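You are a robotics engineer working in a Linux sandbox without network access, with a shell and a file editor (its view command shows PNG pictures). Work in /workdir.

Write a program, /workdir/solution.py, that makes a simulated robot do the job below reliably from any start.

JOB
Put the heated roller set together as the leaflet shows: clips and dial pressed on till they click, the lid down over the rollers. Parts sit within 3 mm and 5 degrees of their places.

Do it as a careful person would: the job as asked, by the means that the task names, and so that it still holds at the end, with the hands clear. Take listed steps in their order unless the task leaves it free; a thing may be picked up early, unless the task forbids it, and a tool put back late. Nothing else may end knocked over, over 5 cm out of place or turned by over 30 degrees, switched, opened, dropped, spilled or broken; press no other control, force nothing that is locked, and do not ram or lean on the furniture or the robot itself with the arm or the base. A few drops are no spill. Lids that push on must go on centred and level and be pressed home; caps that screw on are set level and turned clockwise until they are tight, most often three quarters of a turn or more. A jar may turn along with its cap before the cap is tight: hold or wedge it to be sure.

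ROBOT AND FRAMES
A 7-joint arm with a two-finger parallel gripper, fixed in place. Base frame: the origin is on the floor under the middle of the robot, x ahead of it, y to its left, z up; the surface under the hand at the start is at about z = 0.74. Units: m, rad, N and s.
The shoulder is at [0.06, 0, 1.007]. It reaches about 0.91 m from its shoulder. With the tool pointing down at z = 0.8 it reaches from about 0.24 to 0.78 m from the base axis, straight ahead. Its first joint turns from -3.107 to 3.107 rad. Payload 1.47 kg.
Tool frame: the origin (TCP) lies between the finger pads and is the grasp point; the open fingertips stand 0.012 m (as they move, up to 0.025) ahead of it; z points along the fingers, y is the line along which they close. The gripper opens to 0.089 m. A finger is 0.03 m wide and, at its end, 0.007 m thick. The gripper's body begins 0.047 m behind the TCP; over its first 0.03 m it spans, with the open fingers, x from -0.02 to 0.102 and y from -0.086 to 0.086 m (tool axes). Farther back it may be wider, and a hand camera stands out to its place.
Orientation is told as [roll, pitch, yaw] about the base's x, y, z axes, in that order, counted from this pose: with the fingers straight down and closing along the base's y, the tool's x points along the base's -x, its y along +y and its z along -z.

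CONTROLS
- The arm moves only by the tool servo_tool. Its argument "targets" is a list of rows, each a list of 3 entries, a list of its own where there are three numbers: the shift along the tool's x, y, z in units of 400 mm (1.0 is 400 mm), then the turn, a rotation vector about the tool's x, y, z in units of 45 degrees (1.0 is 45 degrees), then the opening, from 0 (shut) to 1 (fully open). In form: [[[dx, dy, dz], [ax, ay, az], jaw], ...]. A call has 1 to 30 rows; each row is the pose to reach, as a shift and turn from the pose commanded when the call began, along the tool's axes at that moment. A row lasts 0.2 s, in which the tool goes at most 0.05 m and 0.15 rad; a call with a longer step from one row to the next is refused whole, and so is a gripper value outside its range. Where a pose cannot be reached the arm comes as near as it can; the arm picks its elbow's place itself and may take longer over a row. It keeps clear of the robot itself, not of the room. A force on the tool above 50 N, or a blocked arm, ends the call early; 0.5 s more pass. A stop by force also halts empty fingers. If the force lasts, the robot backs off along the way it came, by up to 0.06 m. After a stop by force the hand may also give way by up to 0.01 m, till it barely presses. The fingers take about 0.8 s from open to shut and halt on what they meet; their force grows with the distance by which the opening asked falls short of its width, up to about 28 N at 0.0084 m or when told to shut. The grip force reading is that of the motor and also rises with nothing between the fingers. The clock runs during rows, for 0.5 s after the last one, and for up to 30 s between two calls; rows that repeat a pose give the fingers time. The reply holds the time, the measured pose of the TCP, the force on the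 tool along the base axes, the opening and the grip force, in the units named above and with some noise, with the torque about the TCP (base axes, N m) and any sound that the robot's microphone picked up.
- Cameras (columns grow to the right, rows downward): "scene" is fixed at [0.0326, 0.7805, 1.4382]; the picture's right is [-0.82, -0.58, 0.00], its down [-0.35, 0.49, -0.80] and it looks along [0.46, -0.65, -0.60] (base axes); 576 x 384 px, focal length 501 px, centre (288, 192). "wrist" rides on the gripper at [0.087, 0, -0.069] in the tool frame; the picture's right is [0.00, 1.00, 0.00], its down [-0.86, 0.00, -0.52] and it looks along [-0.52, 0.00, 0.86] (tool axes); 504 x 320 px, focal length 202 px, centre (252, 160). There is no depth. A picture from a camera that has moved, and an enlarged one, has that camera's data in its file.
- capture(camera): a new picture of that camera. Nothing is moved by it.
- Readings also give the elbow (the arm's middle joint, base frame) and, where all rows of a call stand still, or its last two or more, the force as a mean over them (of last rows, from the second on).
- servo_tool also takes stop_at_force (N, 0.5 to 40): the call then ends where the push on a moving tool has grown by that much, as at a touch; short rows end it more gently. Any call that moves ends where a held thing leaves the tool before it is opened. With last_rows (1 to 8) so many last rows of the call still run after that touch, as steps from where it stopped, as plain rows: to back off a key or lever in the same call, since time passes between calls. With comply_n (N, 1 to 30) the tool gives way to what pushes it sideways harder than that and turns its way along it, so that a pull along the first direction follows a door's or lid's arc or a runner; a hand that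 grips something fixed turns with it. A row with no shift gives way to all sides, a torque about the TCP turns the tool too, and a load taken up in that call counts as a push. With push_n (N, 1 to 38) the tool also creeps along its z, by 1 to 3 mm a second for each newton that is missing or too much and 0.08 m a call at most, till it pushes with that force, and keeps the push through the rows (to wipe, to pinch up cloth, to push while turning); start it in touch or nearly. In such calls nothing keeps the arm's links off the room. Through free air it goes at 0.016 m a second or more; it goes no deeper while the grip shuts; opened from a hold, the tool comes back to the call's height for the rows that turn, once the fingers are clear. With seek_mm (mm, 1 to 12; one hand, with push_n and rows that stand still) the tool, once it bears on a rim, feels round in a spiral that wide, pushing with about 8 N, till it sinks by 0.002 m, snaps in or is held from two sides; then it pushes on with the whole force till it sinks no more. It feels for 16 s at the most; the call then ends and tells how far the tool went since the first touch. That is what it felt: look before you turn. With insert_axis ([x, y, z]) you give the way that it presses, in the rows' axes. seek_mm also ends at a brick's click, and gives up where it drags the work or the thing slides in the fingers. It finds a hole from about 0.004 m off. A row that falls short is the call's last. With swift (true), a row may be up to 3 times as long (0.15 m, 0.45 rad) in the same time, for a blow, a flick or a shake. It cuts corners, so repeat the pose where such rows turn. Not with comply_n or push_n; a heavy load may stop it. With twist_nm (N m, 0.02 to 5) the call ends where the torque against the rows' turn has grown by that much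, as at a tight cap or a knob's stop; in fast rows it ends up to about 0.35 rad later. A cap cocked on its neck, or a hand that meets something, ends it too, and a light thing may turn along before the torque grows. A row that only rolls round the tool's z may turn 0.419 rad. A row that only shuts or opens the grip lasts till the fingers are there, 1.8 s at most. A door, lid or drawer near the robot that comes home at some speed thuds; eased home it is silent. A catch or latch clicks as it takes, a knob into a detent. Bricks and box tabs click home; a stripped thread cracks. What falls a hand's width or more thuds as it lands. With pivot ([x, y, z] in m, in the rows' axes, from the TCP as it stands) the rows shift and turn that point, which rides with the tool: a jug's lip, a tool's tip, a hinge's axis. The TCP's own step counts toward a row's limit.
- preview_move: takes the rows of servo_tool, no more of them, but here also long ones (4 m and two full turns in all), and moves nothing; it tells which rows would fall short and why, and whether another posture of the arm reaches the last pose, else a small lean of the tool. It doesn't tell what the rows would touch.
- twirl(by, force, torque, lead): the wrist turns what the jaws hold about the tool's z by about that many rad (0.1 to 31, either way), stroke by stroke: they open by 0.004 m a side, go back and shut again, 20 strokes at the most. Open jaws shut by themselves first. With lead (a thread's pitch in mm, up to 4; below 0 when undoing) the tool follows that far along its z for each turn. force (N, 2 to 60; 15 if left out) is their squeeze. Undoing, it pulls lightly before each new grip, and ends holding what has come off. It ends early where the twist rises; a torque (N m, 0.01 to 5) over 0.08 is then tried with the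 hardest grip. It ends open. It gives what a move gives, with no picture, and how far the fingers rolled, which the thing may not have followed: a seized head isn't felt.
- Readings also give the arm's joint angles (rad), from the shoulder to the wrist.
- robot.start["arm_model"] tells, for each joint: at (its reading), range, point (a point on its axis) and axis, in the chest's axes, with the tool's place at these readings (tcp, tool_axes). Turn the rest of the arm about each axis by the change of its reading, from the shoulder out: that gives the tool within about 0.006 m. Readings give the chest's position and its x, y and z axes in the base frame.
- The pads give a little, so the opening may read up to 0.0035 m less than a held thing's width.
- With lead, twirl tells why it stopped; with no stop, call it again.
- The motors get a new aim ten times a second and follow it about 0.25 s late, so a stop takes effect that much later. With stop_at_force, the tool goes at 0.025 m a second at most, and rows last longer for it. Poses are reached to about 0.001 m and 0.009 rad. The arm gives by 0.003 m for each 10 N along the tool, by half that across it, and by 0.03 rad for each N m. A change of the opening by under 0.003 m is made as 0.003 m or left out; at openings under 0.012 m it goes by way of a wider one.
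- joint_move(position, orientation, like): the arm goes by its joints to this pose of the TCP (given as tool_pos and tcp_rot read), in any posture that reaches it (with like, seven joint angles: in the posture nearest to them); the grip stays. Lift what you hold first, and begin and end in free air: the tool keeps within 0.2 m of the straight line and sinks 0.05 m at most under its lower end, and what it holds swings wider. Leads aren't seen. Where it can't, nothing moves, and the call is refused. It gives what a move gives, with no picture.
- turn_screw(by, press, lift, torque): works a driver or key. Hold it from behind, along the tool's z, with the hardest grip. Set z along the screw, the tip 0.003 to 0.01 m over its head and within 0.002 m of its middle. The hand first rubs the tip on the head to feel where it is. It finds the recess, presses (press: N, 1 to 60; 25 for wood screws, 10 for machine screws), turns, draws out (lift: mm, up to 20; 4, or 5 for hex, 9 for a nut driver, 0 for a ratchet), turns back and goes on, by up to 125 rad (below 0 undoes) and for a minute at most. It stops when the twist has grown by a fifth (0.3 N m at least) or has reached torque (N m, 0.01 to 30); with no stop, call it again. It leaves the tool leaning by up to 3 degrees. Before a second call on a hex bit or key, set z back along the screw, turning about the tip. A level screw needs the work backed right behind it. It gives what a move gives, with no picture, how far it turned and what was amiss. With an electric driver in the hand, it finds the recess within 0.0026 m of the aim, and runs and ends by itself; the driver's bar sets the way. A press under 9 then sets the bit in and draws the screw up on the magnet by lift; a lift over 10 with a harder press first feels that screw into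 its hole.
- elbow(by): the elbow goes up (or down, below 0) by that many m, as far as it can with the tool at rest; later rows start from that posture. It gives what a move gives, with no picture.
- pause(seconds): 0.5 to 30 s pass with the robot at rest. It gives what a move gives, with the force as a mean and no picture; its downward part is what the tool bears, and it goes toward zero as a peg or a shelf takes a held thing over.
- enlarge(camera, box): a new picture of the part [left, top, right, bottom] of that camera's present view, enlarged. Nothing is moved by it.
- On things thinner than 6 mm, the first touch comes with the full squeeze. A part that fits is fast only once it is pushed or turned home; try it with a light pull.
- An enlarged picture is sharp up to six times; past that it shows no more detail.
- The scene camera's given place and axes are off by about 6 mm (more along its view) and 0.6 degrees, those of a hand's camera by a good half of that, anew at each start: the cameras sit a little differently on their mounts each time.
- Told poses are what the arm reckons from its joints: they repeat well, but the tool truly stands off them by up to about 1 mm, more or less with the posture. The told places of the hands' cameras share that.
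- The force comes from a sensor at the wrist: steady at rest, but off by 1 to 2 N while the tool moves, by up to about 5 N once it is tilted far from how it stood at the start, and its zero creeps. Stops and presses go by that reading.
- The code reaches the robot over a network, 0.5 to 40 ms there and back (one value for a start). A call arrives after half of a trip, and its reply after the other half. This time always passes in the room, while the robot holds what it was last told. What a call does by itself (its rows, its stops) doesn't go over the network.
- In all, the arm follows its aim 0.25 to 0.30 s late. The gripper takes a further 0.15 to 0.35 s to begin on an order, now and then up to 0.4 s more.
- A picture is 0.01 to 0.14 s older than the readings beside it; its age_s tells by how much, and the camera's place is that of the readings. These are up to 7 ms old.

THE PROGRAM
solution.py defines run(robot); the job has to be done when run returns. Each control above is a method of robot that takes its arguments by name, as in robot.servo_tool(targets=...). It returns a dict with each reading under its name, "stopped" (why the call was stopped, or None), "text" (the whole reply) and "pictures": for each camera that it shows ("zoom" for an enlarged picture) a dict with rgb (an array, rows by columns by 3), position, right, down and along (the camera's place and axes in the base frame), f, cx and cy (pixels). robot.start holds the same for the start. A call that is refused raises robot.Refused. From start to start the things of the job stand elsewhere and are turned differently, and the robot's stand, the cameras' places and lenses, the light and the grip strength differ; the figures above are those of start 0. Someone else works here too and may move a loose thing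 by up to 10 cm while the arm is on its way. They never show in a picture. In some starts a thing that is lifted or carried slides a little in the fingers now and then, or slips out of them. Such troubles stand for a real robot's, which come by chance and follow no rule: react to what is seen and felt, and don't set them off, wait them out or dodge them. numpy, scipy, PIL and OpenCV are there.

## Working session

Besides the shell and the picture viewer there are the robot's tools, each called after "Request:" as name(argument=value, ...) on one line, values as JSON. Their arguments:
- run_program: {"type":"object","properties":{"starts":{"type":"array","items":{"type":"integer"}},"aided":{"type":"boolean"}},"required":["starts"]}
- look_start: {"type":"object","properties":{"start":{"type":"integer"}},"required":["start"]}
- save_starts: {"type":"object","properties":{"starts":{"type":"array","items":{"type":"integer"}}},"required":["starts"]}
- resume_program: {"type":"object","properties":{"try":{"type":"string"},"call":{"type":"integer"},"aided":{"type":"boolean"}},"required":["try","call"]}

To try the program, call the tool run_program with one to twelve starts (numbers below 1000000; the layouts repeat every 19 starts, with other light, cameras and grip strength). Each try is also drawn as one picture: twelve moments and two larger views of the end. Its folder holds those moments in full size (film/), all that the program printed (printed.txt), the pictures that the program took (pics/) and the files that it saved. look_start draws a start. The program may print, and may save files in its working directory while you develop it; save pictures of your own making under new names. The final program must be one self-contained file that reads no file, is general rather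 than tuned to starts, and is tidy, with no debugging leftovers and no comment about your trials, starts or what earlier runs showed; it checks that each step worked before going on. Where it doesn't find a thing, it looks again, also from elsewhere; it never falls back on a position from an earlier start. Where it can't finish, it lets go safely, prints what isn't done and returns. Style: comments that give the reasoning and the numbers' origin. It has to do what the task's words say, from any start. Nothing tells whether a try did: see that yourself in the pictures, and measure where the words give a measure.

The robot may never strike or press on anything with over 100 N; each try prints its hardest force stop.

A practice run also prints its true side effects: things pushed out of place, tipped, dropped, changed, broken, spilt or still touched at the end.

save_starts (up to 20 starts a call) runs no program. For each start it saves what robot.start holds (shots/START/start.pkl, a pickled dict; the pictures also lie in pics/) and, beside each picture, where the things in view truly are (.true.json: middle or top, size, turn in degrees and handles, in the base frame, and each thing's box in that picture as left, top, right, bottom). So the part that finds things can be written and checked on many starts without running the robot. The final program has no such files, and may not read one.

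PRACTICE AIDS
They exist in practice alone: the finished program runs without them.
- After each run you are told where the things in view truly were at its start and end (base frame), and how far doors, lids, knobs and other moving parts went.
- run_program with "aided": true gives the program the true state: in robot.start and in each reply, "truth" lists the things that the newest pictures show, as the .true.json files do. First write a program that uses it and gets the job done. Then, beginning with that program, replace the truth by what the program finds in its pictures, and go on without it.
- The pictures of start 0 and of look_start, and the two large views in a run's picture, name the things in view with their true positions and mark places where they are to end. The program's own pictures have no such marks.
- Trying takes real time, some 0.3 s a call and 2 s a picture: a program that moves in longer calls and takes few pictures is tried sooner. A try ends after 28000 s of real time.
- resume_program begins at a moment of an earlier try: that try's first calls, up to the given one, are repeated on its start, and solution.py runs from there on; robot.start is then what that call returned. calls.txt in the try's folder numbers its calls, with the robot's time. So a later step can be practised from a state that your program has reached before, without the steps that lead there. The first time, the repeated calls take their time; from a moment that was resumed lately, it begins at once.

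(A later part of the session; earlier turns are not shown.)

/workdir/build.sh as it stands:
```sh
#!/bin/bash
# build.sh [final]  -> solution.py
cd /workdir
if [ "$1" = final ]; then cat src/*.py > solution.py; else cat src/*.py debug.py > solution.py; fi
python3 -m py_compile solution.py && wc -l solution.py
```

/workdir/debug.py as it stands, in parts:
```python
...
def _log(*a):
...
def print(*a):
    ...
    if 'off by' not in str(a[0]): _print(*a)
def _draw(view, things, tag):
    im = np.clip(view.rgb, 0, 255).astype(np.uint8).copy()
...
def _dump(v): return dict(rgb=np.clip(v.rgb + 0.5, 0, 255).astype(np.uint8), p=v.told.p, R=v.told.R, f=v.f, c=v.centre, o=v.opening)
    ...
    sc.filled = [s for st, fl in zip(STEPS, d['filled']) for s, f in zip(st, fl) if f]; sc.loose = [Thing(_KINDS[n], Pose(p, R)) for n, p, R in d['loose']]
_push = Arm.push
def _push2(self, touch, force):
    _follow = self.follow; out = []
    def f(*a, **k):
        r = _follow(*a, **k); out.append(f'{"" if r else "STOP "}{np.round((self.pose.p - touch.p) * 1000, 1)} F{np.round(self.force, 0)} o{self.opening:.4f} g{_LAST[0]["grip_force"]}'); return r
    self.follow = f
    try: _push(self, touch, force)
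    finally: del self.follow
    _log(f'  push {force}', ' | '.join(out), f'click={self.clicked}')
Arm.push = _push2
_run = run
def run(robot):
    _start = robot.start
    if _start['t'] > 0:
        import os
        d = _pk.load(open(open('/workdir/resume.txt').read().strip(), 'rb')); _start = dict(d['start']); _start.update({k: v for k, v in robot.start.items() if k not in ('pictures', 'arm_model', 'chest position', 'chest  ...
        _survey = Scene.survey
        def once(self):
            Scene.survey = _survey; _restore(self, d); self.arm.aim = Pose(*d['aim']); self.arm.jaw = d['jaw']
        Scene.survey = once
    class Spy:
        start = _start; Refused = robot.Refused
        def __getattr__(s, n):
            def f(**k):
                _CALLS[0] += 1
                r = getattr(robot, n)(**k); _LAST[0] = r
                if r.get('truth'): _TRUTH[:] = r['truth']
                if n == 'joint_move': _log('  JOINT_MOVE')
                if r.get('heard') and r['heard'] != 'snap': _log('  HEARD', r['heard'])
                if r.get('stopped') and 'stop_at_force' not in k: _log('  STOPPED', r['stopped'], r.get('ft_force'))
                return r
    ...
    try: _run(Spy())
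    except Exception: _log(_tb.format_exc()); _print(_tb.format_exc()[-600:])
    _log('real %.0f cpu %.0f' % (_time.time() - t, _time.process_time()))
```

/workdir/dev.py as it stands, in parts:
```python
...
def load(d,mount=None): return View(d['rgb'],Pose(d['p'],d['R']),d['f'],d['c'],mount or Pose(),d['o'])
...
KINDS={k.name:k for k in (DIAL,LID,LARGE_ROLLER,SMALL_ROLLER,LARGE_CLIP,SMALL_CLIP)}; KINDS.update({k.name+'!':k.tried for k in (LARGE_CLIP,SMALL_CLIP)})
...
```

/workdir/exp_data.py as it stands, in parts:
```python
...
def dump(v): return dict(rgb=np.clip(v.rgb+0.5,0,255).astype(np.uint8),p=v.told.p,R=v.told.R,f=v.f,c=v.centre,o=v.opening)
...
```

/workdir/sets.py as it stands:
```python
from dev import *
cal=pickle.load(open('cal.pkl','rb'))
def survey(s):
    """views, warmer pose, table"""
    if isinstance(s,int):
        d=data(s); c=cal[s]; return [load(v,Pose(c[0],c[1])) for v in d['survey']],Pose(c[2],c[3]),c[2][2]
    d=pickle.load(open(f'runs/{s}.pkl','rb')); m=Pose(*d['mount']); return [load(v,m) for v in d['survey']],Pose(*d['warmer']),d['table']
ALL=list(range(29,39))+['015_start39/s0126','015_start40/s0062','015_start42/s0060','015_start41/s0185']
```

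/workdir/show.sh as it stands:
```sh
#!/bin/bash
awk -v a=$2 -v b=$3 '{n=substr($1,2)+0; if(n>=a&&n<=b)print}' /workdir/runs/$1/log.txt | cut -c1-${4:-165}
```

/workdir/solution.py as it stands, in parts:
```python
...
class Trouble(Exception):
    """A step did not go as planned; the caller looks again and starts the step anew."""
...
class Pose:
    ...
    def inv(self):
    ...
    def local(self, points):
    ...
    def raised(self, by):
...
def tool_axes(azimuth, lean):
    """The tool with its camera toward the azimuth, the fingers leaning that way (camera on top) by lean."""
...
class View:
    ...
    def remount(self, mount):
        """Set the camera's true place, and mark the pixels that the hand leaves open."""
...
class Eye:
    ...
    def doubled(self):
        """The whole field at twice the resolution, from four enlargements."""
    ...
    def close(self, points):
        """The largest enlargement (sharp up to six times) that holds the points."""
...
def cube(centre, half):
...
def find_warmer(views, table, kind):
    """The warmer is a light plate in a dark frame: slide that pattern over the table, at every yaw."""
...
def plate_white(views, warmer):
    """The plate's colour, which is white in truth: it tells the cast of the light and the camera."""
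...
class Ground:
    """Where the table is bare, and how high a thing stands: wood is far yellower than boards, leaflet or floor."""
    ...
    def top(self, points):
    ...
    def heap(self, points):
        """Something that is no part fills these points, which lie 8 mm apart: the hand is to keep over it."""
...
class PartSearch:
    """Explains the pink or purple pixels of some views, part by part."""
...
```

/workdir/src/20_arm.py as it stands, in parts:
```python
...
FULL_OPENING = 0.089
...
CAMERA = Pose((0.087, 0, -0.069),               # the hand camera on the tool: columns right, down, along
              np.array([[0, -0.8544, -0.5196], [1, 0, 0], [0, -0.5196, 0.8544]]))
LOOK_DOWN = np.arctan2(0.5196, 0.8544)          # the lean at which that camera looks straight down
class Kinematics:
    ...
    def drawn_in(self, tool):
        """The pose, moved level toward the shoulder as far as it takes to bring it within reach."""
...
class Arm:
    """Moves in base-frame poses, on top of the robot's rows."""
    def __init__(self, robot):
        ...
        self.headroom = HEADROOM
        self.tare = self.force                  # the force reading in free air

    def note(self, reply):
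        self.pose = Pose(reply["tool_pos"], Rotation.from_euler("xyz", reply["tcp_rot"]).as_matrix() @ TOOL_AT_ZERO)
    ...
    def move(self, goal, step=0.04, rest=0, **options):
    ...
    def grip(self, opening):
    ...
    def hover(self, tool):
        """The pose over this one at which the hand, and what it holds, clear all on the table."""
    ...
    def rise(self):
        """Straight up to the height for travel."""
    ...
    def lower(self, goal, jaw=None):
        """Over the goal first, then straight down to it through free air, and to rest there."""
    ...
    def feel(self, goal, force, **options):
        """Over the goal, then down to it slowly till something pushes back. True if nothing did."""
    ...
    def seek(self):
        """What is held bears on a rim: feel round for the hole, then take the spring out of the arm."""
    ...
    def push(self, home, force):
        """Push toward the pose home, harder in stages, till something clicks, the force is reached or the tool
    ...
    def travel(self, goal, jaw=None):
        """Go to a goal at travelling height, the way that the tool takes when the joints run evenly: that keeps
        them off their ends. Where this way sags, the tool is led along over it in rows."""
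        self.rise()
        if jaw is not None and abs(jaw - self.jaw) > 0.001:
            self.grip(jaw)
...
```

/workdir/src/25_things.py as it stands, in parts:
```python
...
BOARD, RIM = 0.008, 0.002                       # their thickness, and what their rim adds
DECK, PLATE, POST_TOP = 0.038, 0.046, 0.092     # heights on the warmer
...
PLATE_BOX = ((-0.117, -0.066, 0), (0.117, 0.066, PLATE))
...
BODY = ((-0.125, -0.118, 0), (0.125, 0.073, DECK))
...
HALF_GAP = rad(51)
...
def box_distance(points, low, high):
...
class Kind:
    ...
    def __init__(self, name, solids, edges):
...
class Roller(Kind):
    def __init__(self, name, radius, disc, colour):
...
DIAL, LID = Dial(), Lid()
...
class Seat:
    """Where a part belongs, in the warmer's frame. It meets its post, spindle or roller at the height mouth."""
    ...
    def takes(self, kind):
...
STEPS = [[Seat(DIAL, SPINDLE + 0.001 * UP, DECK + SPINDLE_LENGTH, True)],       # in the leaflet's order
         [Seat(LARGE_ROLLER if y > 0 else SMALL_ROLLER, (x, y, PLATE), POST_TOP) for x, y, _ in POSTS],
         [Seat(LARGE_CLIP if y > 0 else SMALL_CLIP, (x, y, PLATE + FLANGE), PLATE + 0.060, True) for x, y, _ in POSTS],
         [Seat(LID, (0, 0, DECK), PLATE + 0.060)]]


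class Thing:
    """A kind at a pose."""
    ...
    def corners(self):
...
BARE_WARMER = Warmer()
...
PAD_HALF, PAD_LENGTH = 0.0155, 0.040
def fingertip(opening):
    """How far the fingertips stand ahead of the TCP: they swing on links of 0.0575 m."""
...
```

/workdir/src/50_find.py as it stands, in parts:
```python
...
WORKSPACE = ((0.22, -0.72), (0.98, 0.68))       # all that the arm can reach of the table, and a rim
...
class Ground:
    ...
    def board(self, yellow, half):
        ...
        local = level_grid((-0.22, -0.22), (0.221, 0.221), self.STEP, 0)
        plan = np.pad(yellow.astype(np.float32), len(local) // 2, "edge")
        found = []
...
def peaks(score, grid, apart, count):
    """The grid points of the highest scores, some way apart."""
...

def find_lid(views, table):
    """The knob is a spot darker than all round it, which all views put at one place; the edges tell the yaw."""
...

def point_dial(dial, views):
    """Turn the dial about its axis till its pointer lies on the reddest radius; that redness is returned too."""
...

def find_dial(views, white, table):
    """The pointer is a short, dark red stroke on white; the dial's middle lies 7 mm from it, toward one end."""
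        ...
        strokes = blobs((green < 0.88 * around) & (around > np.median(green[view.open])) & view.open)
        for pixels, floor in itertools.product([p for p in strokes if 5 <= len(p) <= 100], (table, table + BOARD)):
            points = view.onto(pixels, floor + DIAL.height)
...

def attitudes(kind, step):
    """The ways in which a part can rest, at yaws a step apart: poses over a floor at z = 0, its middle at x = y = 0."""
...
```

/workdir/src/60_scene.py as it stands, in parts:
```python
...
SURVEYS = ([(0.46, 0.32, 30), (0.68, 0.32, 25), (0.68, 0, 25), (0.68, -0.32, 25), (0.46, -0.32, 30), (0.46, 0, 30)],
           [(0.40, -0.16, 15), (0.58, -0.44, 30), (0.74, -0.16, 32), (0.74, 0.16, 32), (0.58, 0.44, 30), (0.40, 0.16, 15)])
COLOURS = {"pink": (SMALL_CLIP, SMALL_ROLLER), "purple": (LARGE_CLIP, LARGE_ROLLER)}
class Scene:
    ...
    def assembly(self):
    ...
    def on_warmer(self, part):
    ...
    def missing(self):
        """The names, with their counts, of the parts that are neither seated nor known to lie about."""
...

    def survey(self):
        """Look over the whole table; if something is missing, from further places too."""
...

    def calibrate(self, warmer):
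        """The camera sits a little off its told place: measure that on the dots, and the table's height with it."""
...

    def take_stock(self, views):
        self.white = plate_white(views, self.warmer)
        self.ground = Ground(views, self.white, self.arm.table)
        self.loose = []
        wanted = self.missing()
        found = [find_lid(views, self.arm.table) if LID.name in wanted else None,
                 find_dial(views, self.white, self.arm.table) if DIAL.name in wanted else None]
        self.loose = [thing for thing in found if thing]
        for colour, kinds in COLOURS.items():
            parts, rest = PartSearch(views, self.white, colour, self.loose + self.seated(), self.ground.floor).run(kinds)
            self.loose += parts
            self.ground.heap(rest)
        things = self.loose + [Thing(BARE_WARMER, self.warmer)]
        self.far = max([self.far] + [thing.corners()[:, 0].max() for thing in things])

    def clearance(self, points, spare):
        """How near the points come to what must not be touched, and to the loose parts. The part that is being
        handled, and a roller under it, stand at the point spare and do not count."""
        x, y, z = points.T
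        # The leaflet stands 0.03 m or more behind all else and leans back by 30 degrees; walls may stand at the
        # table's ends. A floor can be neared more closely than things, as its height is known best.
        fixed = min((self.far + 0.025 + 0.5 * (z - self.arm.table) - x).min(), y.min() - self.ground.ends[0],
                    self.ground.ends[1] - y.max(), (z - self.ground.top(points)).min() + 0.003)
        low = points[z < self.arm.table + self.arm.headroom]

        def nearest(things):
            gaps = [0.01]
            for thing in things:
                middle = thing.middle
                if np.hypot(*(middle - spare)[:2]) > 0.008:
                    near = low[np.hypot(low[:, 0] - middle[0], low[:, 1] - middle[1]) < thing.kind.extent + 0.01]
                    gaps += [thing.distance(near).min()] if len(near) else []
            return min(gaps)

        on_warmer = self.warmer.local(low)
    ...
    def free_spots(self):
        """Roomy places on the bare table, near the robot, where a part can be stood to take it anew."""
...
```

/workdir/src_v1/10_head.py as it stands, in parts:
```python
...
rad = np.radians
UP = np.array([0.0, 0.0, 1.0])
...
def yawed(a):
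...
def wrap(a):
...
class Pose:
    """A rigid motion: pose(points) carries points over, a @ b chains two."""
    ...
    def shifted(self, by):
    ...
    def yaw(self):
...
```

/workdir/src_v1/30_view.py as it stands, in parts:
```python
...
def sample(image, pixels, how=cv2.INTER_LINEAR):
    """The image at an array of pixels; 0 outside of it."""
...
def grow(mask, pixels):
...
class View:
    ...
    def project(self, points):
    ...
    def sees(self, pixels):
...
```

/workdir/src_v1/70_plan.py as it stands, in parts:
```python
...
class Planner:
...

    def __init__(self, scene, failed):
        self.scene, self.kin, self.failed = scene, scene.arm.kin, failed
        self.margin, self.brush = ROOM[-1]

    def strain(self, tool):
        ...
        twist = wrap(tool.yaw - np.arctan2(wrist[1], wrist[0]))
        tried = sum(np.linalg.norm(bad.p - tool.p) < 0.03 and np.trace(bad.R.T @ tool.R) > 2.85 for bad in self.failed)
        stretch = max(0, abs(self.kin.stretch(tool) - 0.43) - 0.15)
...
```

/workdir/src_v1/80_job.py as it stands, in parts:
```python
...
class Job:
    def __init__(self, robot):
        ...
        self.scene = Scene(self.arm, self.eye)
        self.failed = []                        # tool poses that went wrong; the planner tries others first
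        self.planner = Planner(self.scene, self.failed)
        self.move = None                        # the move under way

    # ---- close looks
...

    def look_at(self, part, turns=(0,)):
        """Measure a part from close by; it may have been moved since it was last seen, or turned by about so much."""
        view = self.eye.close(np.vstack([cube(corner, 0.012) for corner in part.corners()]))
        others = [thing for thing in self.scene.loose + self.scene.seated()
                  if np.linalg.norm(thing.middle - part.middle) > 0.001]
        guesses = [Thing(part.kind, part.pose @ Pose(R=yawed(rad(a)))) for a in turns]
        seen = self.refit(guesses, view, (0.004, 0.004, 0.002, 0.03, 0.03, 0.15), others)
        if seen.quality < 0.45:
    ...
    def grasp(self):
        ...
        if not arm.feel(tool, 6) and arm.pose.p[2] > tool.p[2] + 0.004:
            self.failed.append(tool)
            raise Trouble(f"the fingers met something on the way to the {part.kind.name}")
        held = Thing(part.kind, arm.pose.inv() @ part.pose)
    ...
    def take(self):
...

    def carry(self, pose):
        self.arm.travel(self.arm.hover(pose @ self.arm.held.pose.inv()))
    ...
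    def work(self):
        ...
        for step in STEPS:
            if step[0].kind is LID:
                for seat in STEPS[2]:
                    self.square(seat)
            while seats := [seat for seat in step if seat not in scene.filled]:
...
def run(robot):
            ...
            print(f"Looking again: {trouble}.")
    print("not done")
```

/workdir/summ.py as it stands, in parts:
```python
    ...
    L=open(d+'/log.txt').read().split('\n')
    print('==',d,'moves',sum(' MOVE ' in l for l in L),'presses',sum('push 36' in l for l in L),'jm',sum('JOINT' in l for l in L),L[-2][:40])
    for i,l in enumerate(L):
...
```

View /workdir/pics/a.png

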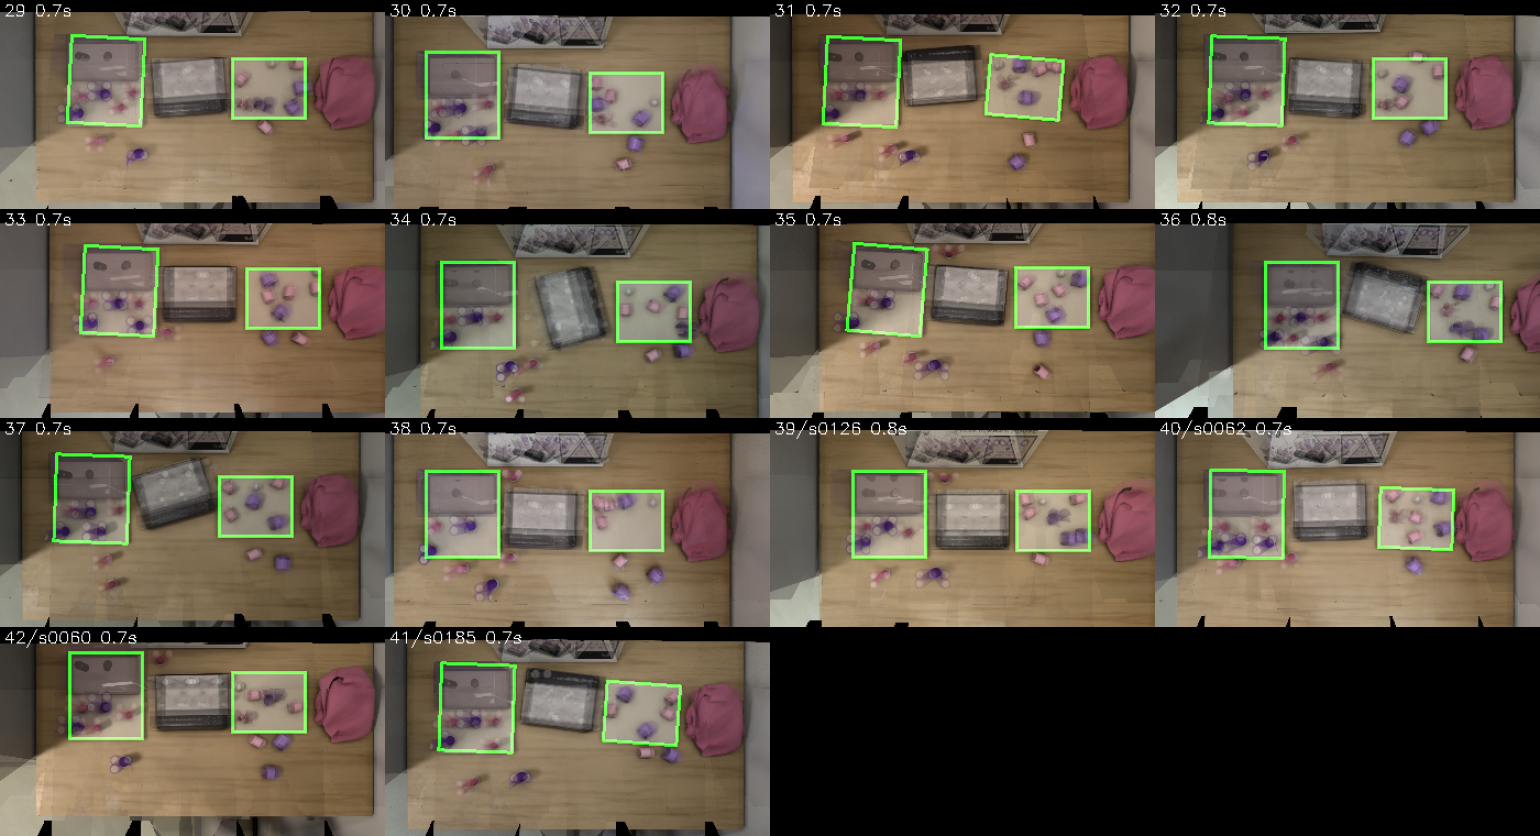

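```bash
cd /workdir && python3 - <<'E'
s=open('src/50_find.py').read()
s=s.replace('''plan = np.pad(yellow.astype(np.float32), len(local) // 2, "edge")''','''plan = np.pad(np.maximum(yellow, 0.1).astype(np.float32), len(local) // 2, "edge")     # no edge counts double''')
# lid: two floors, second round of fitting
a=s.index('def find_lid('); b=s.index('def point_dial(')
s=s[:a]+'''def find_lid(views, floors):
    """The knob is a spot darker than all round it, which all views put at one place; the edges tell the yaw."""
    step = 0.003
    radius = np.linalg.norm(level_grid((-0.033, -0.033), (0.034, 0.034), step, 0), axis=-1)

    def edginess(lid):
        outlines = [(view, *visible_outline(lid, view)[1:]) for view in views]
        return sum(np.minimum(edge_strength(view, pixels, normals, np.arange(-8, 9) / 2).max(1), 4).sum()
                   for view, pixels, normals in outlines if len(pixels))

    found = []
    for floor in floors:
        grid = level_grid(*WORKSPACE, step, floor + 0.091)
        darkness = np.full(grid.shape[:2], np.inf)
        for view in views:
            pixels = view.project(grid)
            grey = cv2.blur(sample(np.log(view.smooth.max(-1) + 10), pixels), (4, 4))
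            around = cv2.erode(grey, (np.abs(radius - 0.030) < 0.002).astype(np.uint8))
            darkness = np.where(grow(~view.sees(pixels), 0.038 / step), darkness, np.minimum(darkness, around - grey))
        darkness = cv2.GaussianBlur(np.where(np.isfinite(darkness), np.maximum(darkness, 0), 0), (0, 0), 0.006 / step)
        for _, knob in peaks(darkness, grid, 0.04, 4):
            guess = max((Thing(LID, Pose(knob - 0.091 * UP, yawed(a))) for a in rad(np.arange(0, 180, 3))), key=edginess)
            for shift in itertools.product((-0.005, 0.005), (-0.005, 0.005), (0,)):     # a glint may shift the spot
                found.append(fit(Thing(LID, guess.pose.shifted(shift)), views, (0.01, 0.01, 0.005, 0.03, 0.03, 0.1),
                                 (0.012, 0.008, 0.004, 0.002, 0.0015)))
    lid = max(found, key=lambda thing: thing.quality)
    return lid if lid.quality > 0.35 else None


'''+s[b:]
s=s.replace('def find_dial(views, white, table):','def find_dial(views, white, floors):').replace('<= 100], (table, table + BOARD)):','<= 100], floors):')
s=s.replace('''def attitudes(kind, step):''','''def find_gap(view, white, clip):
    """From straight above, the colour reaches about 1.7 mm farther out where a clip is round the roller than in
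    its gap. Returns by what angle the gap is turned from the clip's supposed pose, or None for a bare roller."""
    angles, step = rad(np.arange(-180, 180, 1.0)), 0.0001
    radii = clip.kind.radius + np.arange(-0.005, 0.003, step)
    rays = np.c_[np.sin(angles), -np.cos(angles), np.zeros(len(angles))]
    pixels = view.project(clip.pose(rays[:, None] * radii[:, None] + clip.kind.height * UP))
    reach = step * np.clip((sample(colour_masks(view, white)["tint"], pixels) - 0.07) / 0.1, 0, 1).sum(1)
    fits = []
    for angle in rad(np.arange(-180, 180, 0.25)):
        wall = np.clip((np.abs(wrap(angles - angle)) - HALF_GAP) / rad(6), -0.5, 0.5)
        terms = np.c_[wall, np.ones(len(angles)), rays[:, :2]]          # the last two allow for an error in centring
        weights = np.linalg.lstsq(terms, reach, rcond=None)[0]
        if weights[0] > 0.0008:
            fits.append((np.abs(terms @ weights - reach).mean(), angle))
    return min(fits)[1] if fits else None


def attitudes(kind, step):''')
open('src/50_find.py','w').write(s)
E
cat > t_gap.py <<'E'
from dev import *
for n in (772,786,799,851,864,877,881,895,908,960,963,966,969,972,975,979,992):
    d=pickle.load(open(f'runs/015_start42/r{n:04d}.pkl','rb')); v=load(d['view'],Pose(*d['mount']))
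    c=Thing(KINDS[d['kind']],Pose(*d['guess'])); t=time.time()
    print(n,d['kind'],c.pose.p[:2],np.degrees(c.pose.yaw).round(1),np.degrees(find_gap(v,d['white'],c)),'%.2f'%(time.time()-t))
from sets import *
for s in ALL:
    views,w,table=survey(s); t=time.time(); l=find_lid(views,[table+BOARD]); print(s,l and (l.pose.p,round(np.degrees(l.pose.yaw),1),round(l.quality,2)),'%.1f'%(time.time()-t))
E
timeout 500 python3 t_gap.py; tail -30 runs/015_start42/printed.txt
```

```text
772 large clip [0.7569 0.0608] -88.8 -2.5 0.06
786 large clip [0.7569 0.0608] -88.8 -8.75 0.06
799 large clip [0.7569 0.0608] -88.8 -9.25 0.06
851 large clip [0.7569 0.0597] -88.9 13.5 0.06
864 large clip [0.7569 0.0597] -88.9 -5.25 0.06
877 large clip [0.7569 0.0597] -88.9 -12.5 0.06
881 large clip [ 0.7585 -0.0183] -88.9 -6.5 0.06
895 large clip [ 0.7585 -0.0183] -88.9 -5.5 0.06
908 large clip [ 0.7585 -0.0183] -88.9 -3.7499999999999996 0.06
960 large clip [0.7572 0.0595] -88.9 -13.0 0.06
963 large clip [ 0.7587 -0.0185] -88.9 -10.75 0.06
966 large clip [ 0.7601 -0.0965] -88.9 0.5 0.06
969 small clip [0.6891 0.0672] -88.9 -0.5 0.06
972 small clip [0.6902 0.0092] -88.9 -4.25 0.06
975 small clip [ 0.6912 -0.0488] -88.9 -3.0000000000000004 0.06
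979 small clip [ 0.6923 -0.1068] -88.9 -2.5 0.06
992 small clip [ 0.6923 -0.1068] -88.9 -9.0 0.06
29 (array([0.7503, 0.2944, 0.7484]), np.float64(89.9), np.float64(0.7)) 1.9
30 (array([0.6995, 0.3955, 0.7499]), np.float64(90.0), np.float64(0.79)) 2.0
31 (array([0.7484, 0.3453, 0.7511]), np.float64(90.0), np.float64(0.67)) 2.1
32 (array([0.7507, 0.3455, 0.7498]), np.float64(89.9), np.float64(0.74)) 2.1
33 (array([0.7478, 0.2434, 0.7498]), np.float64(89.9), np.float64(0.51)) 2.0
34 (array([0.7001, 0.3393, 0.7485]), np.float64(90.8), np.float64(0.73)) 2.0
35 (array([0.752 , 0.2469, 0.7486]), np.float64(87.3), np.float64(0.72)) 2.0
36 (array([0.6989, 0.1449, 0.7488]), np.float64(90.0), np.float64(0.71)) 2.0
37 (array([0.75  , 0.3445, 0.7495]), np.float64(90.0), np.float64(0.69)) 1.9
38 (array([0.7001, 0.3948, 0.7492]), np.float64(89.9), np.float64(0.8)) 2.1
015_start39/s0126 (array([0.7001, 0.2445, 0.7495]), np.float64(89.9), np.float64(0.78)) 2.0
015_start40/s0062 (array([0.6989, 0.3457, 0.75  ]), np.float64(90.0), np.float64(0.88)) 1.9
015_start42/s0060 (array([0.7994, 0.2933, 0.7489]), np.float64(90.1), np.float64(0.65)) 1.7
015_start41/s0185 (array([0.7494, 0.3444, 0.7497]), np.float64(90.0), np.float64(0.77)) 1.9
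Looking again: the small clip slipped out of the fingers.
Looking again: the small clip slipped out of the fingers.
Looking again: a large clip does not stay square.
Looking again: a large clip does not stay square.
done
```

```bash
cd /workdir && python3 - <<'E'
import json,glob
for s in sorted(map(int,[d.split('/')[1] for d in glob.glob('shots/*')]))[:19]:
    T=json.load(open(glob.glob(f'shots/{s}/pics/*scene.true.json')[0])); T=T if isinstance(T,list) else T.get('things',T)
    print(s,[(t['name'][-6:],t.get('yaw')) for t in T if 'lid' in t['name'] or t['name']=='roller warmer'],end=' | ')
print([t for t in T if 'lid' in t['name']])
E
```

```text
0 [('warmer', -92.0), ('er lid', -90.0)] | 1 [('warmer', -90.0), ('er lid', -90.0)] | 2 [('warmer', -88.0), ('er lid', -90.0)] | 3 [('warmer', 83.0), ('er lid', -90.0)] | 4 [('warmer', -89.0), ('er lid', -90.0)] | 5 [('warmer', -4.0), ('er lid', -92.0)] | 6 [('warmer', -90.0), ('er lid', -90.0)] | 7 [('warmer', -100.0), ('er lid', -90.0)] | 8 [('warmer', 161.0), ('er lid', -90.0)] | 9 [('warmer', -10.0), ('er lid', -90.0)] | 10 [('warmer', -86.0), ('er lid', -90.0)] | 11 [('warmer', -96.0), ('er lid', -90.0)] | 12 [('warmer', 95.0), ('er lid', -90.0)] | 13 [('warmer', -94.0), ('er lid', -90.0)] | 14 [('warmer', -90.0), ('er lid', -90.0)] | 15 [('warmer', 15.0), ('er lid', -89.0)] | 16 [('warmer', -95.0), ('er lid', -93.0)] | 17 [('warmer', 74.0), ('er lid', -90.0)] | 18 [('warmer', -74.0), ('er lid', -90.0)] | [{'name': 'warmer lid', 'centre': [0.75, 0.345, 0.799], 'size': [0.242, 0.14, 0.102], 'yaw': -90.0, 'tilt': 0, 'foot_top_z': [0.748, 0.85], 'box': [102, 190, 231, 311]}]
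```

```bash
cd /workdir && python3 - <<'E'
s=open('src/20_arm.py').read()
s=s.replace('''        self.tare = self.force                  # the force reading in free air
''','''        self.tare = self.force                  # the force reading in free air
        self.target = self.pose                 # where it last set out for
''')
s=s.replace('''        self.rise()
        if jaw is not None and abs''','''        self.target = goal
        self.rise()
        if jaw is not None and abs''')
open('src/20_arm.py','w').write(s)

s=open('src/25_things.py').read()
s=s.replace('''         [Seat(LID, (0, 0, DECK), PLATE + 0.060)]]
''','''         [Seat(LID, (0, 0, DECK), PLATE + 0.060)]]
_, ROLLER_SEATS, CLIP_SEATS, _ = STEPS
''')
open('src/25_things.py','w').write(s)

s=open('src/60_scene.py').read()
a=s.index('    def survey(self):'); b=s.index('    def calibrate(self, warmer):')
s=s[:a]+'''    def add(self, part):
        self.loose.append(part)
        self.arm.headroom = max(self.arm.headroom, part.corners()[:, 2].max() + 0.015 - self.arm.table)

    def floor(self, points):
        """The height at which a part would rest."""
        level = self.warmer.local(points) * (1, 1, 0)
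        return np.select([box_distance(level, *box) <= 0 for box in (PLATE_BOX, BODY)],
                         [self.arm.table + PLATE, self.arm.table + DECK], self.ground.floor(points))

    def survey(self):
        """Look over the whole table; if something is missing, onto the rollers and from further places too."""
        views, before = [], self.loose
        for places in SURVEYS:
            for x, y, lean in places:
                R = tool_axes(0, rad(lean))
                tool = Pose(np.array([x, y, self.arm.table + 0.4]) - R @ CAMERA.p, R)
                self.arm.travel(self.arm.kin.drawn_in(tool), jaw=0.014)
                views.append(self.eye.doubled())
            warmer = find_warmer(views, self.arm.table, self.assembly())
            if warmer is None:
                continue
            if not self.calibrated:
                warmer = self.calibrate(warmer)
                for view in views:
                    view.remount(self.eye.mount)
            self.warmer = warmer.pose
            self.take_stock(views)
            self.search_rollers()
            if not self.missing():
                break
        if warmer is None:
            raise Trouble("the warmer is not to be seen")
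        for part, old in itertools.product(self.loose, before):     # what is known of a clip's ends stays known
            if old.kind.name == part.kind.name and np.linalg.norm(old.middle - part.middle) < 0.006 and old.kind is not part.kind:
                part.pose = max((part.pose @ twin for twin in part.kind.twins), key=lambda pose: pose.R[:, 2] @ old.pose.R[:, 2])
                part.kind = old.kind

'''+s[b:]
a=s.index('    def take_stock(self, views):'); b=s.index('    def clearance(self, points, spare):')
s=s[:a]+'''    def take_stock(self, views):
        self.white = plate_white(views, self.warmer)
        self.ground = Ground(views, self.white, self.arm.table)
        self.loose = []
        wanted, floors = self.missing(), self.arm.table + np.array([0, BOARD, DECK])
        found = [find_lid(views, floors[1:]) if LID.name in wanted else None,
                 find_dial(views, self.white, floors) if DIAL.name in wanted else None]
        for part in filter(None, found):
            self.add(part)
        for colour, kinds in COLOURS.items():
            parts, rest = PartSearch(views, self.white, colour, self.loose + self.seated(), self.floor).run(kinds)
            for part in parts:
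                self.add(part)
            self.ground.heap(rest)
        things = self.loose + [Thing(BARE_WARMER, self.warmer)]
        self.far = max([self.far] + [thing.corners()[:, 0].max() for thing in things])

    def look_down_on(self, seat):
        """A close view from straight over a seat, between the open fingers."""
        pose = self.warmer @ seat.pose
        R = tool_axes(np.arctan2(pose.p[1], pose.p[0]), LOOK_DOWN)
        self.arm.travel(self.arm.hover(Pose(pose.p - R @ (CAMERA @ self.eye.mount).p, R)), jaw=FULL_OPENING)
        return self.eye.close(cube(pose((0, 0, seat.kind.height)), (0.03, 0.03, 0)))

    def search_rollers(self):
        """A clip that sits loosely on a roller hardly shows from afar."""
        for under, seat in zip(ROLLER_SEATS, CLIP_SEATS):
            if seat.kind.name in self.missing() and under in self.filled and seat not in self.filled:
                clip = Thing(seat.kind, self.warmer @ seat.pose)
                angle = find_gap(self.look_down_on(seat), self.white, clip)
                if angle is not None:
                    self.add(Thing(seat.kind, clip.pose @ Pose(R=yawed(angle))))

'''+s[b:]
open('src/60_scene.py','w').write(s)

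s=open('src/70_plan.py').read()
s=s.replace('''    def __init__(self, scene, failed):
        self.scene, self.kin, self.failed = scene, scene.arm.kin, failed
''','''    def __init__(self, scene):
        self.scene, self.kin = scene, scene.arm.kin
        self.failed = []                        # tool poses over places where it went wrong; others are tried first
''')
s=s.replace("np.linalg.norm(bad.p - tool.p) < 0.03 and","np.hypot(*(bad.p - tool.p)[:2]) < 0.03 and")
s+='''
    def parking(self, kind, grasp, home):
        """A goal on the table for a part that is in the fingers already, with the opening to let it go; or None."""
        goals = [Goal(pose.shifted(spot), None, 2 * (pose.R[2, 2] < 0.9))
                 for spot in self.scene.free_spots() * (kind is not LID) for pose in attitudes(kind, 45)]
        if kind is LID or not self.scene.on_warmer(home):
            goals.append(Goal(home.pose, None, 2))
        for self.margin, self.brush in ROOM:
            for _, goal in self.places(kind, grasp, goals):
                release = self.opening(goal.pose @ grasp.tool, grasp.width, Thing(kind, goal.pose).middle)
                if release:
                    return goal, release
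        return None
'''
open('src/70_plan.py','w').write(s)

s=open('src/80_job.py').read()
s=s.replace('''        self.failed = []                        # tool poses that went wrong; the planner tries others first
        self.planner = Planner(self.scene, self.failed)
        self.move = None                        # the move under way
''','''        self.planner = Planner(self.scene)
        self.move = None                        # the move under way
        self.moves_left = 100                   # twice what it takes if every clip has to be turned over
''')
s=s.replace('''    def look_at(self, part, turns=(0,)):
        """Measure a part from close by; it may have been moved since it was last seen, or turned by about so much."""
        view = self.eye.close(''','''    def look_at(self, part, view=None):
        """Measure a part from close by; it may have been moved since it was last seen."""
        view = view or self.eye.close(''')
s=s.replace('''        guesses = [Thing(part.kind, part.pose @ Pose(R=yawed(rad(a)))) for a in turns]
        seen = self.refit(guesses, view,''','''        seen = self.refit([part], view,''')
s=s.replace('''            self.failed.append(tool)
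''','')
a=s.index('    def carry(self, pose):')
s=s[:a]+'''    def carry(self):
        """Over the goal; there, see how the part sits, and whether that still leaves room for the hand."""
        arm, goal = self.arm, self.move.goal
        arm.travel(arm.hover(goal.pose @ arm.held.pose.inv()))
        self.look_in_hand()
        self.planner.margin, self.planner.brush = 0, ROOM[-1][1]
        if not self.planner.opening(goal.pose @ arm.held.pose.inv(), self.move.grasp.width, Thing(arm.held.kind, goal.pose).middle):
            raise Trouble(f"the {arm.held.kind.name} has shifted in the fingers")

    def let_go(self, opening, pose=None):
        """Open and rise. What was held counts as loose, at that pose, till it is known to be seated."""
        if pose:
            self.scene.add(Thing(self.arm.held.kind, pose))
        self.arm.held = None
        self.arm.grip(opening)
        self.arm.rise()

    def set_down(self, goal, opening):
        """Onto the table or a board, by touch."""
        arm = self.arm
        tool = goal.pose @ arm.held.pose.inv()
        arm.lower(tool.raised(0.016))
        self.check_grip()
        arm.feel(tool.raised(-0.008), 3)
        self.let_go(opening, goal.pose)

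    def park(self):
        """Free the hand of the part that it holds."""
        arm = self.arm
        found = self.planner.parking(arm.held.kind, self.move.grasp._replace(tool=arm.held.pose.inv()), self.move.part)
        if not found:
            raise Trouble(f"there is no place to put the {arm.held.kind.name} down")
        arm.travel(arm.hover(found[0].pose @ arm.held.pose.inv()))
        self.set_down(*found)

    # ---- seating

    def slide_on(self, seat, twin):
        """Bring the part down onto its seat, and return the tool's pose there. A part that stops over 4 mm short
        has caught on a rim; the lid can do so at one side, and then stops less short."""
        arm = self.arm
        for _ in range(3):
            self.look_at_warmer(seat)
            tool = self.scene.warmer @ seat.pose @ twin @ arm.held.pose.inv()
            arm.lower(tool.raised(seat.mouth - seat.pose.p[2] + 0.006))
            self.check_grip()
            arm.feel(tool.raised(-0.004), 8)
            if arm.pose.p[2] > tool.p[2] + 0.004 or seat.kind is LID:
                arm.seek()
                tool = Pose((*arm.pose.p[:2], tool.p[2]), tool.R)
                arm.feel(tool.raised(-0.004), 8)
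            self.check_grip()
            if arm.pose.p[2] < tool.p[2] + 0.004:
                return tool
            arm.rise()
            self.look_in_hand()
        raise Trouble(f"the {seat.kind.name} does not go on")

    def plan_in_place(self, part, seat):
        """A move that takes a part where it sits and leaves it square on its seat."""
        for self.planner.margin, self.planner.brush in ROOM:
            self.move = self.planner.move(part, [Goal(self.scene.warmer @ seat.pose, seat, 0)])
            if self.move:
                return
        raise Trouble(f"there is no room to work on the {seat.kind.name}")

    def press_with_fingertips(self, seat):
        """A part slides in the fingers at 15 to 20 N, which may be too little for the click: push on its top.
        On a clip's thin wall the tips only stay if they squeeze the roller, and slide down it."""
        arm, kind = self.arm, seat.kind
        part = Thing(kind, self.scene.warmer @ seat.pose)
        self.plan_in_place(part, seat)
        R = (part.pose @ self.move.grasp.tool).R
        width = 0 if kind is DIAL else 2 * kind.radius - 0.0058
        corner = -np.sign(R[2, 0]) * (PAD_HALF - 0.003) * (abs(R[2, 0]) > 0.1)      # leaning pads touch with that
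        home = Pose(part.pose((0, 0, kind.height)) - R @ (corner, 0, fingertip(width)), R)
        arm.travel(arm.hover(home), jaw=width and width + 0.008)
        arm.lower(home.raised(0.022))
        arm.feel(home.raised(0.004), 6)
        if width:
            arm.grip(width - 0.003)
        arm.push(home.raised(-0.002), 28)
        self.let_go(width and width + 0.008)

    def seat(self):
        """A clip clicks at 13 to 16 N and the dial at 18 to 20 N. What does not is taken off again, and a clip
        is then tried with its other end down."""
        arm, scene, seat, kind = self.arm, self.scene, self.move.goal.seat, self.move.part.kind
        twin = (scene.warmer @ seat.pose).inv() @ self.move.goal.pose
        arm.clicked = False
        tool = self.slide_on(seat, twin)
        force = arm.push(tool, 22) if seat.clicks else 0
        pose = scene.warmer @ seat.pose
        self.let_go(self.move.release, pose @ twin)
        if seat.clicks and not arm.clicked and (kind is DIAL or force < 20):
            self.press_with_fingertips(seat)
        part = scene.loose.pop()
        if not seat.clicks:
            seen = self.look_at(part)
            if np.linalg.norm(seen.middle - part.middle) > 0.0025:
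                return scene.add(seen)
        elif not arm.clicked:
            return scene.add(part if kind is DIAL else Thing(seat.kind.tried, pose @ kind.over))
        scene.filled.append(seat)

    def square(self, seat):
        """Turn a clip if its gap is off by over half of what is allowed; its roller turns with it on the post.
        True if it was square as it stood."""
        arm, scene = self.arm, self.scene
        pose = scene.warmer @ seat.pose
        angle = find_gap(scene.look_down_on(seat), scene.white, Thing(seat.kind, pose))
        if angle is None:
            scene.filled.remove(seat)
            raise Trouble(f"a {seat.kind.name} is not on its roller")
        if abs(angle) < rad(2.5):
            return True
        self.plan_in_place(Thing(seat.kind, pose @ Pose(R=yawed(angle))), seat)
        self.grasp()
        axis, arm.held = Pose((arm.pose @ arm.held.pose).p), None
        arm.move(axis @ Pose(R=yawed(-angle)) @ axis.inv() @ arm.aim, rest=1)
        self.let_go(self.move.release)
        return False

    # ---- the whole

    def work(self):
        """Go on from the present state; any Trouble leads back here, to a fresh look at the table."""
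        arm, scene = self.arm, self.scene
        arm.rise()
        if arm.held:
            self.park()
        scene.survey()
        for step in STEPS:
            if step[0].kind is LID and not any(all([self.square(seat) for seat in CLIP_SEATS]) for _ in range(4)):
                raise Trouble("a clip does not stay square")
            while seats := [seat for seat in step if seat not in scene.filled]:
                parts = [part for part in scene.loose if any(seat.takes(part.kind) for seat in seats)]
                self.moves_left -= 1
                self.move = self.planner.next_move([part for part in parts if scene.on_warmer(part)] or parts, seats)
                if self.move is None or self.moves_left < 0:
                    raise Trouble(f"no {seats[0].kind.name} can be brought to its place")
                self.take()
                self.carry()
                if self.move.goal.seat:
                    self.seat()
                else:
                    self.set_down(self.move.goal, self.move.release)

    def leave(self):
        """Empty the hand and take it well away from the things."""
        self.arm.rise()
        if self.arm.held:
            self.park()
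        self.arm.travel(Pose((0.40, 0, self.arm.table + 0.33), tool_axes(0, 0)))


def run(robot):
    job, setbacks = Job(robot), 0
    while setbacks < 6:                         # in a row, with no part seated between them
        seated = len(job.scene.filled)
        try:
            job.work()
            break
        except (Trouble, robot.Refused) as trouble:
            print(f"Looking again: {trouble}.")
            job.planner.failed.append(job.arm.target)
            setbacks = 1 if len(job.scene.filled) > seated else setbacks + 1
    try:
        job.leave()
    except (Trouble, robot.Refused) as trouble:
        print(f"The hand is not clear: {trouble}.")
    left = collections.Counter(seat.kind.name for step in STEPS for seat in step if seat not in job.scene.filled)
    print("Not done; not in place: " + ", ".join(f"{n} x {name}" for name, n in left.items()) if left else "Done.")
'''
open('src/80_job.py','w').write(s)

s=open('debug.py').read()
a=s.index('_push = Arm.push'); b=s.index('_run = run')
s=s[:a]+'''_push = Arm.push
def _push2(self, touch, force):
    _follow = self.follow; out = []
    def f(*a, **k):
        r = _follow(*a, **k); out.append(f'{"" if r else "STOP "}{(self.pose.p - touch.p)[2] * 1000:.1f}/{(self.force - self.tare)[2]:.0f}'); return r
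    self.follow = f
    try: r = _push(self, touch, force)
    finally: del self.follow
    _log(f'  push {force}', ' '.join(out), f'g{_LAST[0]["grip_force"]} click={self.clicked}'); return r
Arm.push = _push2
_seek = Arm.seek
def _seek2(self):
    p = self.pose.p; _follow = self.follow; out = []
    def f(*a, **k):
        r = _follow(*a, **k); out.append(f'{np.round((self.pose.p - p) * 1000, 1)} F{np.round(self.force, 0)}' + (' TEXT ' + _LAST[0]['text'].replace('\\n', ' ')[:0] + str(_LAST[0]['stopped']) if k else '')); return r
    self.follow = f
    try: _seek(self)
    finally: del self.follow
    _log('  SEEK', ' | '.join(out), np.round((self.pose.p - p) * 1000, 1))
Arm.seek = _seek2
_gap = find_gap
def find_gap(view, white, clip):
    a = _gap(view, white, clip)
    tr = [t for t in _TRUTH if 'clip' in t['name'] and np.hypot(*(np.array(t['centre']) - clip.pose.p)[:2]) < 0.012]
    _log(f'  gap {clip.kind.name} {clip.pose.p[:2]}', a is not None and round(np.degrees(a), 1), 'yaw %.1f' % np.degrees(clip.pose.yaw), [(t['yaw'], t['tilt']) for t in tr])
    _draw(view, [clip], f'gap {a}')
    _pk.dump(dict(view=_dump(view), mount=(view.told.inv() @ view.camera).__dict__, white=white, kind=clip.kind.name, guess=(clip.pose.p, clip.pose.R), truth=list(_TRUTH)), open(f'g{_CALLS[0]:04d}.pkl', 'wb'))
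    return a
'''+s[b:]
s=s.replace("""                if n == 'joint_move': _log('  JOINT_MOVE')
""","""                if 'seek_mm' in k: _log('  SEEKTEXT', r['text'].replace('\\n', ' ')[-420:])
""")
s=s.replace("""                r = getattr(robot, n)(**k); _LAST[0] = r
""","""                try: r = getattr(robot, n)(**k); _LAST[0] = r
                except robot.Refused as e: _log('  REFUSED', n, str(e)[:150]); raise
""")
s=s.replace("def _draw(view, things, tag):","_ARM = [None]\ndef _draw(view, things, tag):")
open('debug.py','w').write(s)
s=open('summ.py').read()
s=s.replace("'push 36'","'push 28'").replace("'jm',sum('JOINT' in l for l in L)","'seeks',sum('SEEK ' in l for l in L),'refused',sum('REFUSED' in l for l in L)").replace("not done","Not done|not clear")
open('summ.py','w').write(s)
E
cat > exp5.py <<'E'

_seat = Job.seat
def _seat2(self):
    _seat(self)
    arm, scene, seat = self.arm, self.scene, STEPS[0][0]
    pose = scene.warmer @ seat.pose
    def look():
        seen = self.look_at(Thing(DIAL, pose), scene.look_down_on(seat)); _log('DIAL', np.degrees(wrap(seen.pose.yaw - pose.yaw)), [t for t in _TRUTH if 'dial' in t['name']]); return seen
    seen = look()
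    self.plan_in_place(seen, seat); self.grasp()
    axis, arm.held = Pose((arm.pose @ arm.held.pose).p), None
    for a in (3, 3, 4):
        arm.move(axis @ Pose(R=yawed(rad(a))) @ axis.inv() @ arm.aim, rest=1); _log('TORQUE', _LAST[0]['wrist_torque'], arm.force)
    self.let_go(self.move.release); look()
    raise SystemExit
Job.seat = _seat2
E
sed -i 's/except Exception: _log/except BaseException: _log/' debug.py; ./build.sh && cat exp5.py >> solution.py && echo /workdir/runs/015_start40/m0062.pkl > resume.txt; ls runs/015_start40/m00* runs/015_start41/m0*
```

```text
1948 solution.py
runs/015_start40/m0062.pkl
runs/015_start41/m0060.pkl
runs/015_start41/m0098.pkl
runs/015_start41/m0224.pkl
runs/015_start41/m0299.pkl
runs/015_start41/m0376.pkl
runs/015_start41/m0452.pkl
```

Request:
resume_program(try="015_start40", call=62, aided=true)

```text
start 40: the program ran to its end; ended at 121 s after 43 calls; force stops 0; side effects: none; picture: runs/018_start40/film.png
truly, at the start (base frame, m): roller warmer middle [0.637, 0.037, 0.786], turned -88.0 degrees; large roller middle [0.515, 0.44, 0.778], turned -90.0 degrees; large roller middle [0.525, 0.26, 0.778], turned -160.0 degrees; large roller middle [0.532, 0.359, 0.778], turned -111.0 degrees; small roller middle [0.453, 0.387, 0.77], turned 80.0 degrees; small roller middle [0.473, 0.182, 0.77], turned 90.0 degrees; small roller middle [0.582, 0.42, 0.778], turned -90.0 degrees; small roller middle [0.583, 0.273, 0.778], turned -90.0 degrees; warmer lid middle [0.7, 0.345, 0.799], turned -90.0 degrees; large roller clip middle [0.576, -0.362, 0.765], turned -162.0 degrees; large roller clip middle [0.446, -0.262, 0.757], turned -43.0 degrees; large roller clip middle [0.689, -0.349,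 0.765], turned 160.0 degrees; small roller clip middle [0.546, -0.26, 0.761], turned 27.0 degrees; small roller clip middle [0.695, -0.186, 0.761], turned -138.0 degrees; small roller clip middle [0.617, -0.267, 0.761], turned -24.0 degrees; small roller clip middle [0.617, -0.197, 0.77], turned -12.0 degrees
truly, at the end (base frame, m): roller warmer middle [0.637, 0.037, 0.786], turned -88.0 degrees; large roller middle [0.515, 0.44, 0.778], turned -90.0 degrees; large roller middle [0.525, 0.26, 0.778], turned -160.0 degrees; large roller middle [0.532, 0.359, 0.778], turned -111.0 degrees; small roller middle [0.453, 0.387, 0.77], turned 80.0 degrees; small roller middle [0.473, 0.182, 0.77], turned 90.0 degrees; small roller middle [0.582, 0.42, 0.778], turned -90.0 degrees; small roller middle [0.583, 0.273, 0.778], turned -90.0 degrees; warmer lid middle [0.7, 0.345, 0.799], turned -90.0 degrees; large roller clip middle [0.576, -0.362, 0.765], turned -162.0 degrees; large roller clip middle [0.446, -0.262, 0.757], turned -43.0 degrees; large roller clip middle [0.689, -0.349, 0.765], turned 160.0 degrees; small roller clip middle [0.546, -0.26, 0.761], turned 27.0 degrees; small roller clip middle [0.695, -0.186, 0.761], turned -138.0 degrees; small roller clip middle [0.617, -0.267, 0.761], turned -24.0 degrees; small roller clip middle [0.617, -0.197, 0.77], turned -12.0 degrees
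Traceback (most recent call last):
  File "solution.py", line 1946, in run
    try: _run(Spy())
         ~~~~^^^^^^^
  File "solution.py", line 1817, in run
    job.work()
    ~~~~~~~~^^
  File "solution.py", line 1800, in work
    self.seat()
    ~~~~~~~~~^^
  File "solution.py", line 1963, in _seat2
    raise SystemExit
SystemExit
```

```bash
cd /workdir && ./show.sh 018_start40 0 200 480 | head -30
```

```text
[0] MOVE dial [ 0.6802 -0.2725  0.7581] st1 cost 0.1 m0.004 L11 tw3 w0.026 -> seat [ 0.5676 -0.0494  0.78  ] up1 L10 tw-8 0s
[4]   look dial q0.94 [ 0.8 -1.1 -0.4]mm [-0.4  1.3  3.8]deg [ 0.681  -0.2736  0.7576]
[7]   feel 6 free=True off [ 0.2 -0.5 -0.1] F [0.2 0.4 0.3] o0.0400 click=False
[12]   hand dial q0.94 [-0.6  0.3 -1. ]mm [0.1 0.3 0.2]deg [ 0.5668 -0.0491  0.8742]
[14]   warmer q1.00 [ 0.1 -0.  -0.8]mm [ 0.  -0.  -0.1]deg [0.6592 0.0383 0.7402] -88.4
[17]   feel 8 free=False off [-0.3 -0.3  4.1] F [0.  0.2 0.6] o0.0255 click=False
[21]   push 22 -0.2/16 -0.4/18 -2.1/19 -2.1/2 g28.3 click=True
[27]   look dial q1.00 [-0.1 -0.2  0.2]mm [0.  0.2 0. ]deg [ 0.5675 -0.0495  0.7884]
[27] DIAL 0.020865736759598602 []
[30]   look dial q0.92 [0.2 0.3 0.2]mm [ 0.  -0.   0.1]deg [ 0.5678 -0.0492  0.7886]
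[33]   feel 6 free=True off [-0.1  0.2  0.2] F [0.3 0.5 0.2] o0.0400 click=True
[35] TORQUE [0.04, 0.07, 0.0] [-1.  -1.9  0.8]
[36] TORQUE [0.06, 0.1, -0.02] [-0.2 -2.6  0.2]
[37] TORQUE [0.05, 0.06, 0.01] [-0.1 -3.6  0.1]
[43]   look dial q1.00 [-0.1 -0.2  0.1]mm [-0.   0.2  9.6]deg [ 0.5675 -0.0494  0.7883]
[43] DIAL 9.575104680678491 []
[43] Traceback (most recent call last):
  File "solution.py", line 1946, in run
    try: _run(Spy())
         ~~~~^^^^^^^
  File "solution.py", line 1817, in run
    job.work()
    ~~~~~~~~^^
  File "solution.py", line 1800, in work
    self.seat()
    ~~~~~~~~~^^
  File "solution.py", line 1963, in _seat2
    raise SystemExit
SystemExit
```

```bash
cd /workdir && python3 - <<'E'
s=open('src/80_job.py').read()
a=s.index('    def square(self, seat):'); b=s.index('    # ---- the whole')
s=s[:a]+'''    def square(self, seat):
        """Turn the dial or a clip if it is off by over half of what is allowed; a clip's roller turns with it on
        the post. True if it was square as it stood."""
        arm, scene = self.arm, self.scene
        view, part = scene.look_down_on(seat), Thing(seat.kind, scene.warmer @ seat.pose)
        if seat.kind is DIAL:
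            angle = wrap(self.look_at(part, view).pose.yaw - part.pose.yaw)
        else:
            angle = find_gap(view, scene.white, part)
        if angle is None:
            scene.filled.remove(seat)
            raise Trouble(f"a {seat.kind.name} is not on its roller")
        if abs(angle) < rad(2.5):
            return True
        self.plan_in_place(Thing(seat.kind, part.pose @ Pose(R=yawed(angle))), seat)
        self.grasp()
        axis, arm.held = Pose((arm.pose @ arm.held.pose).p), None
        arm.move(axis @ Pose(R=yawed(-angle)) @ axis.inv() @ arm.aim, rest=1)
        self.let_go(self.move.release)
        return False

    def square_all(self):
        """Till one whole round finds nothing to turn: turning one part might brush the next."""
        for _ in range(4):
            if all([self.square(seat) for seat in self.scene.filled[:] if seat.clicks]):
                return
        raise Trouble("the dial and the clips do not stay square")

'''+s[b:]
s=s.replace('''            if step[0].kind is LID and not any(all([self.square(seat) for seat in CLIP_SEATS]) for _ in range(4)):
                raise Trouble("a clip does not stay square")
''','''            if step[0].kind is LID:
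                self.square_all()
''')
open('src/80_job.py','w').write(s)
E
cat > exp5.py <<'E'

_law = Job.look_at_warmer
def _law2(self, seat):
    _law(self, seat); self.scene.warmer = self.scene.warmer.shifted((0.0012, -0.0018, 0))
Job.look_at_warmer = _law2
_seat = Job.seat
_CNT = [0]
def _seat2(self):
    _seat(self); _CNT[0] += 1
    if _CNT[0] == 3: self.square_all(); raise Trouble('end')
Job.seat = _seat2
def _leave(self): pass
Job.leave = _leave
_work = Job.work
def _work2(self):
    try: _work(self)
    except Trouble as t: _log('TROUBLE', t)
Job.work = _work2
E
./build.sh && cat exp5.py >> solution.py && echo /workdir/runs/015_start41/m0060.pkl > resume.txt
```

```text
1958 solution.py
```

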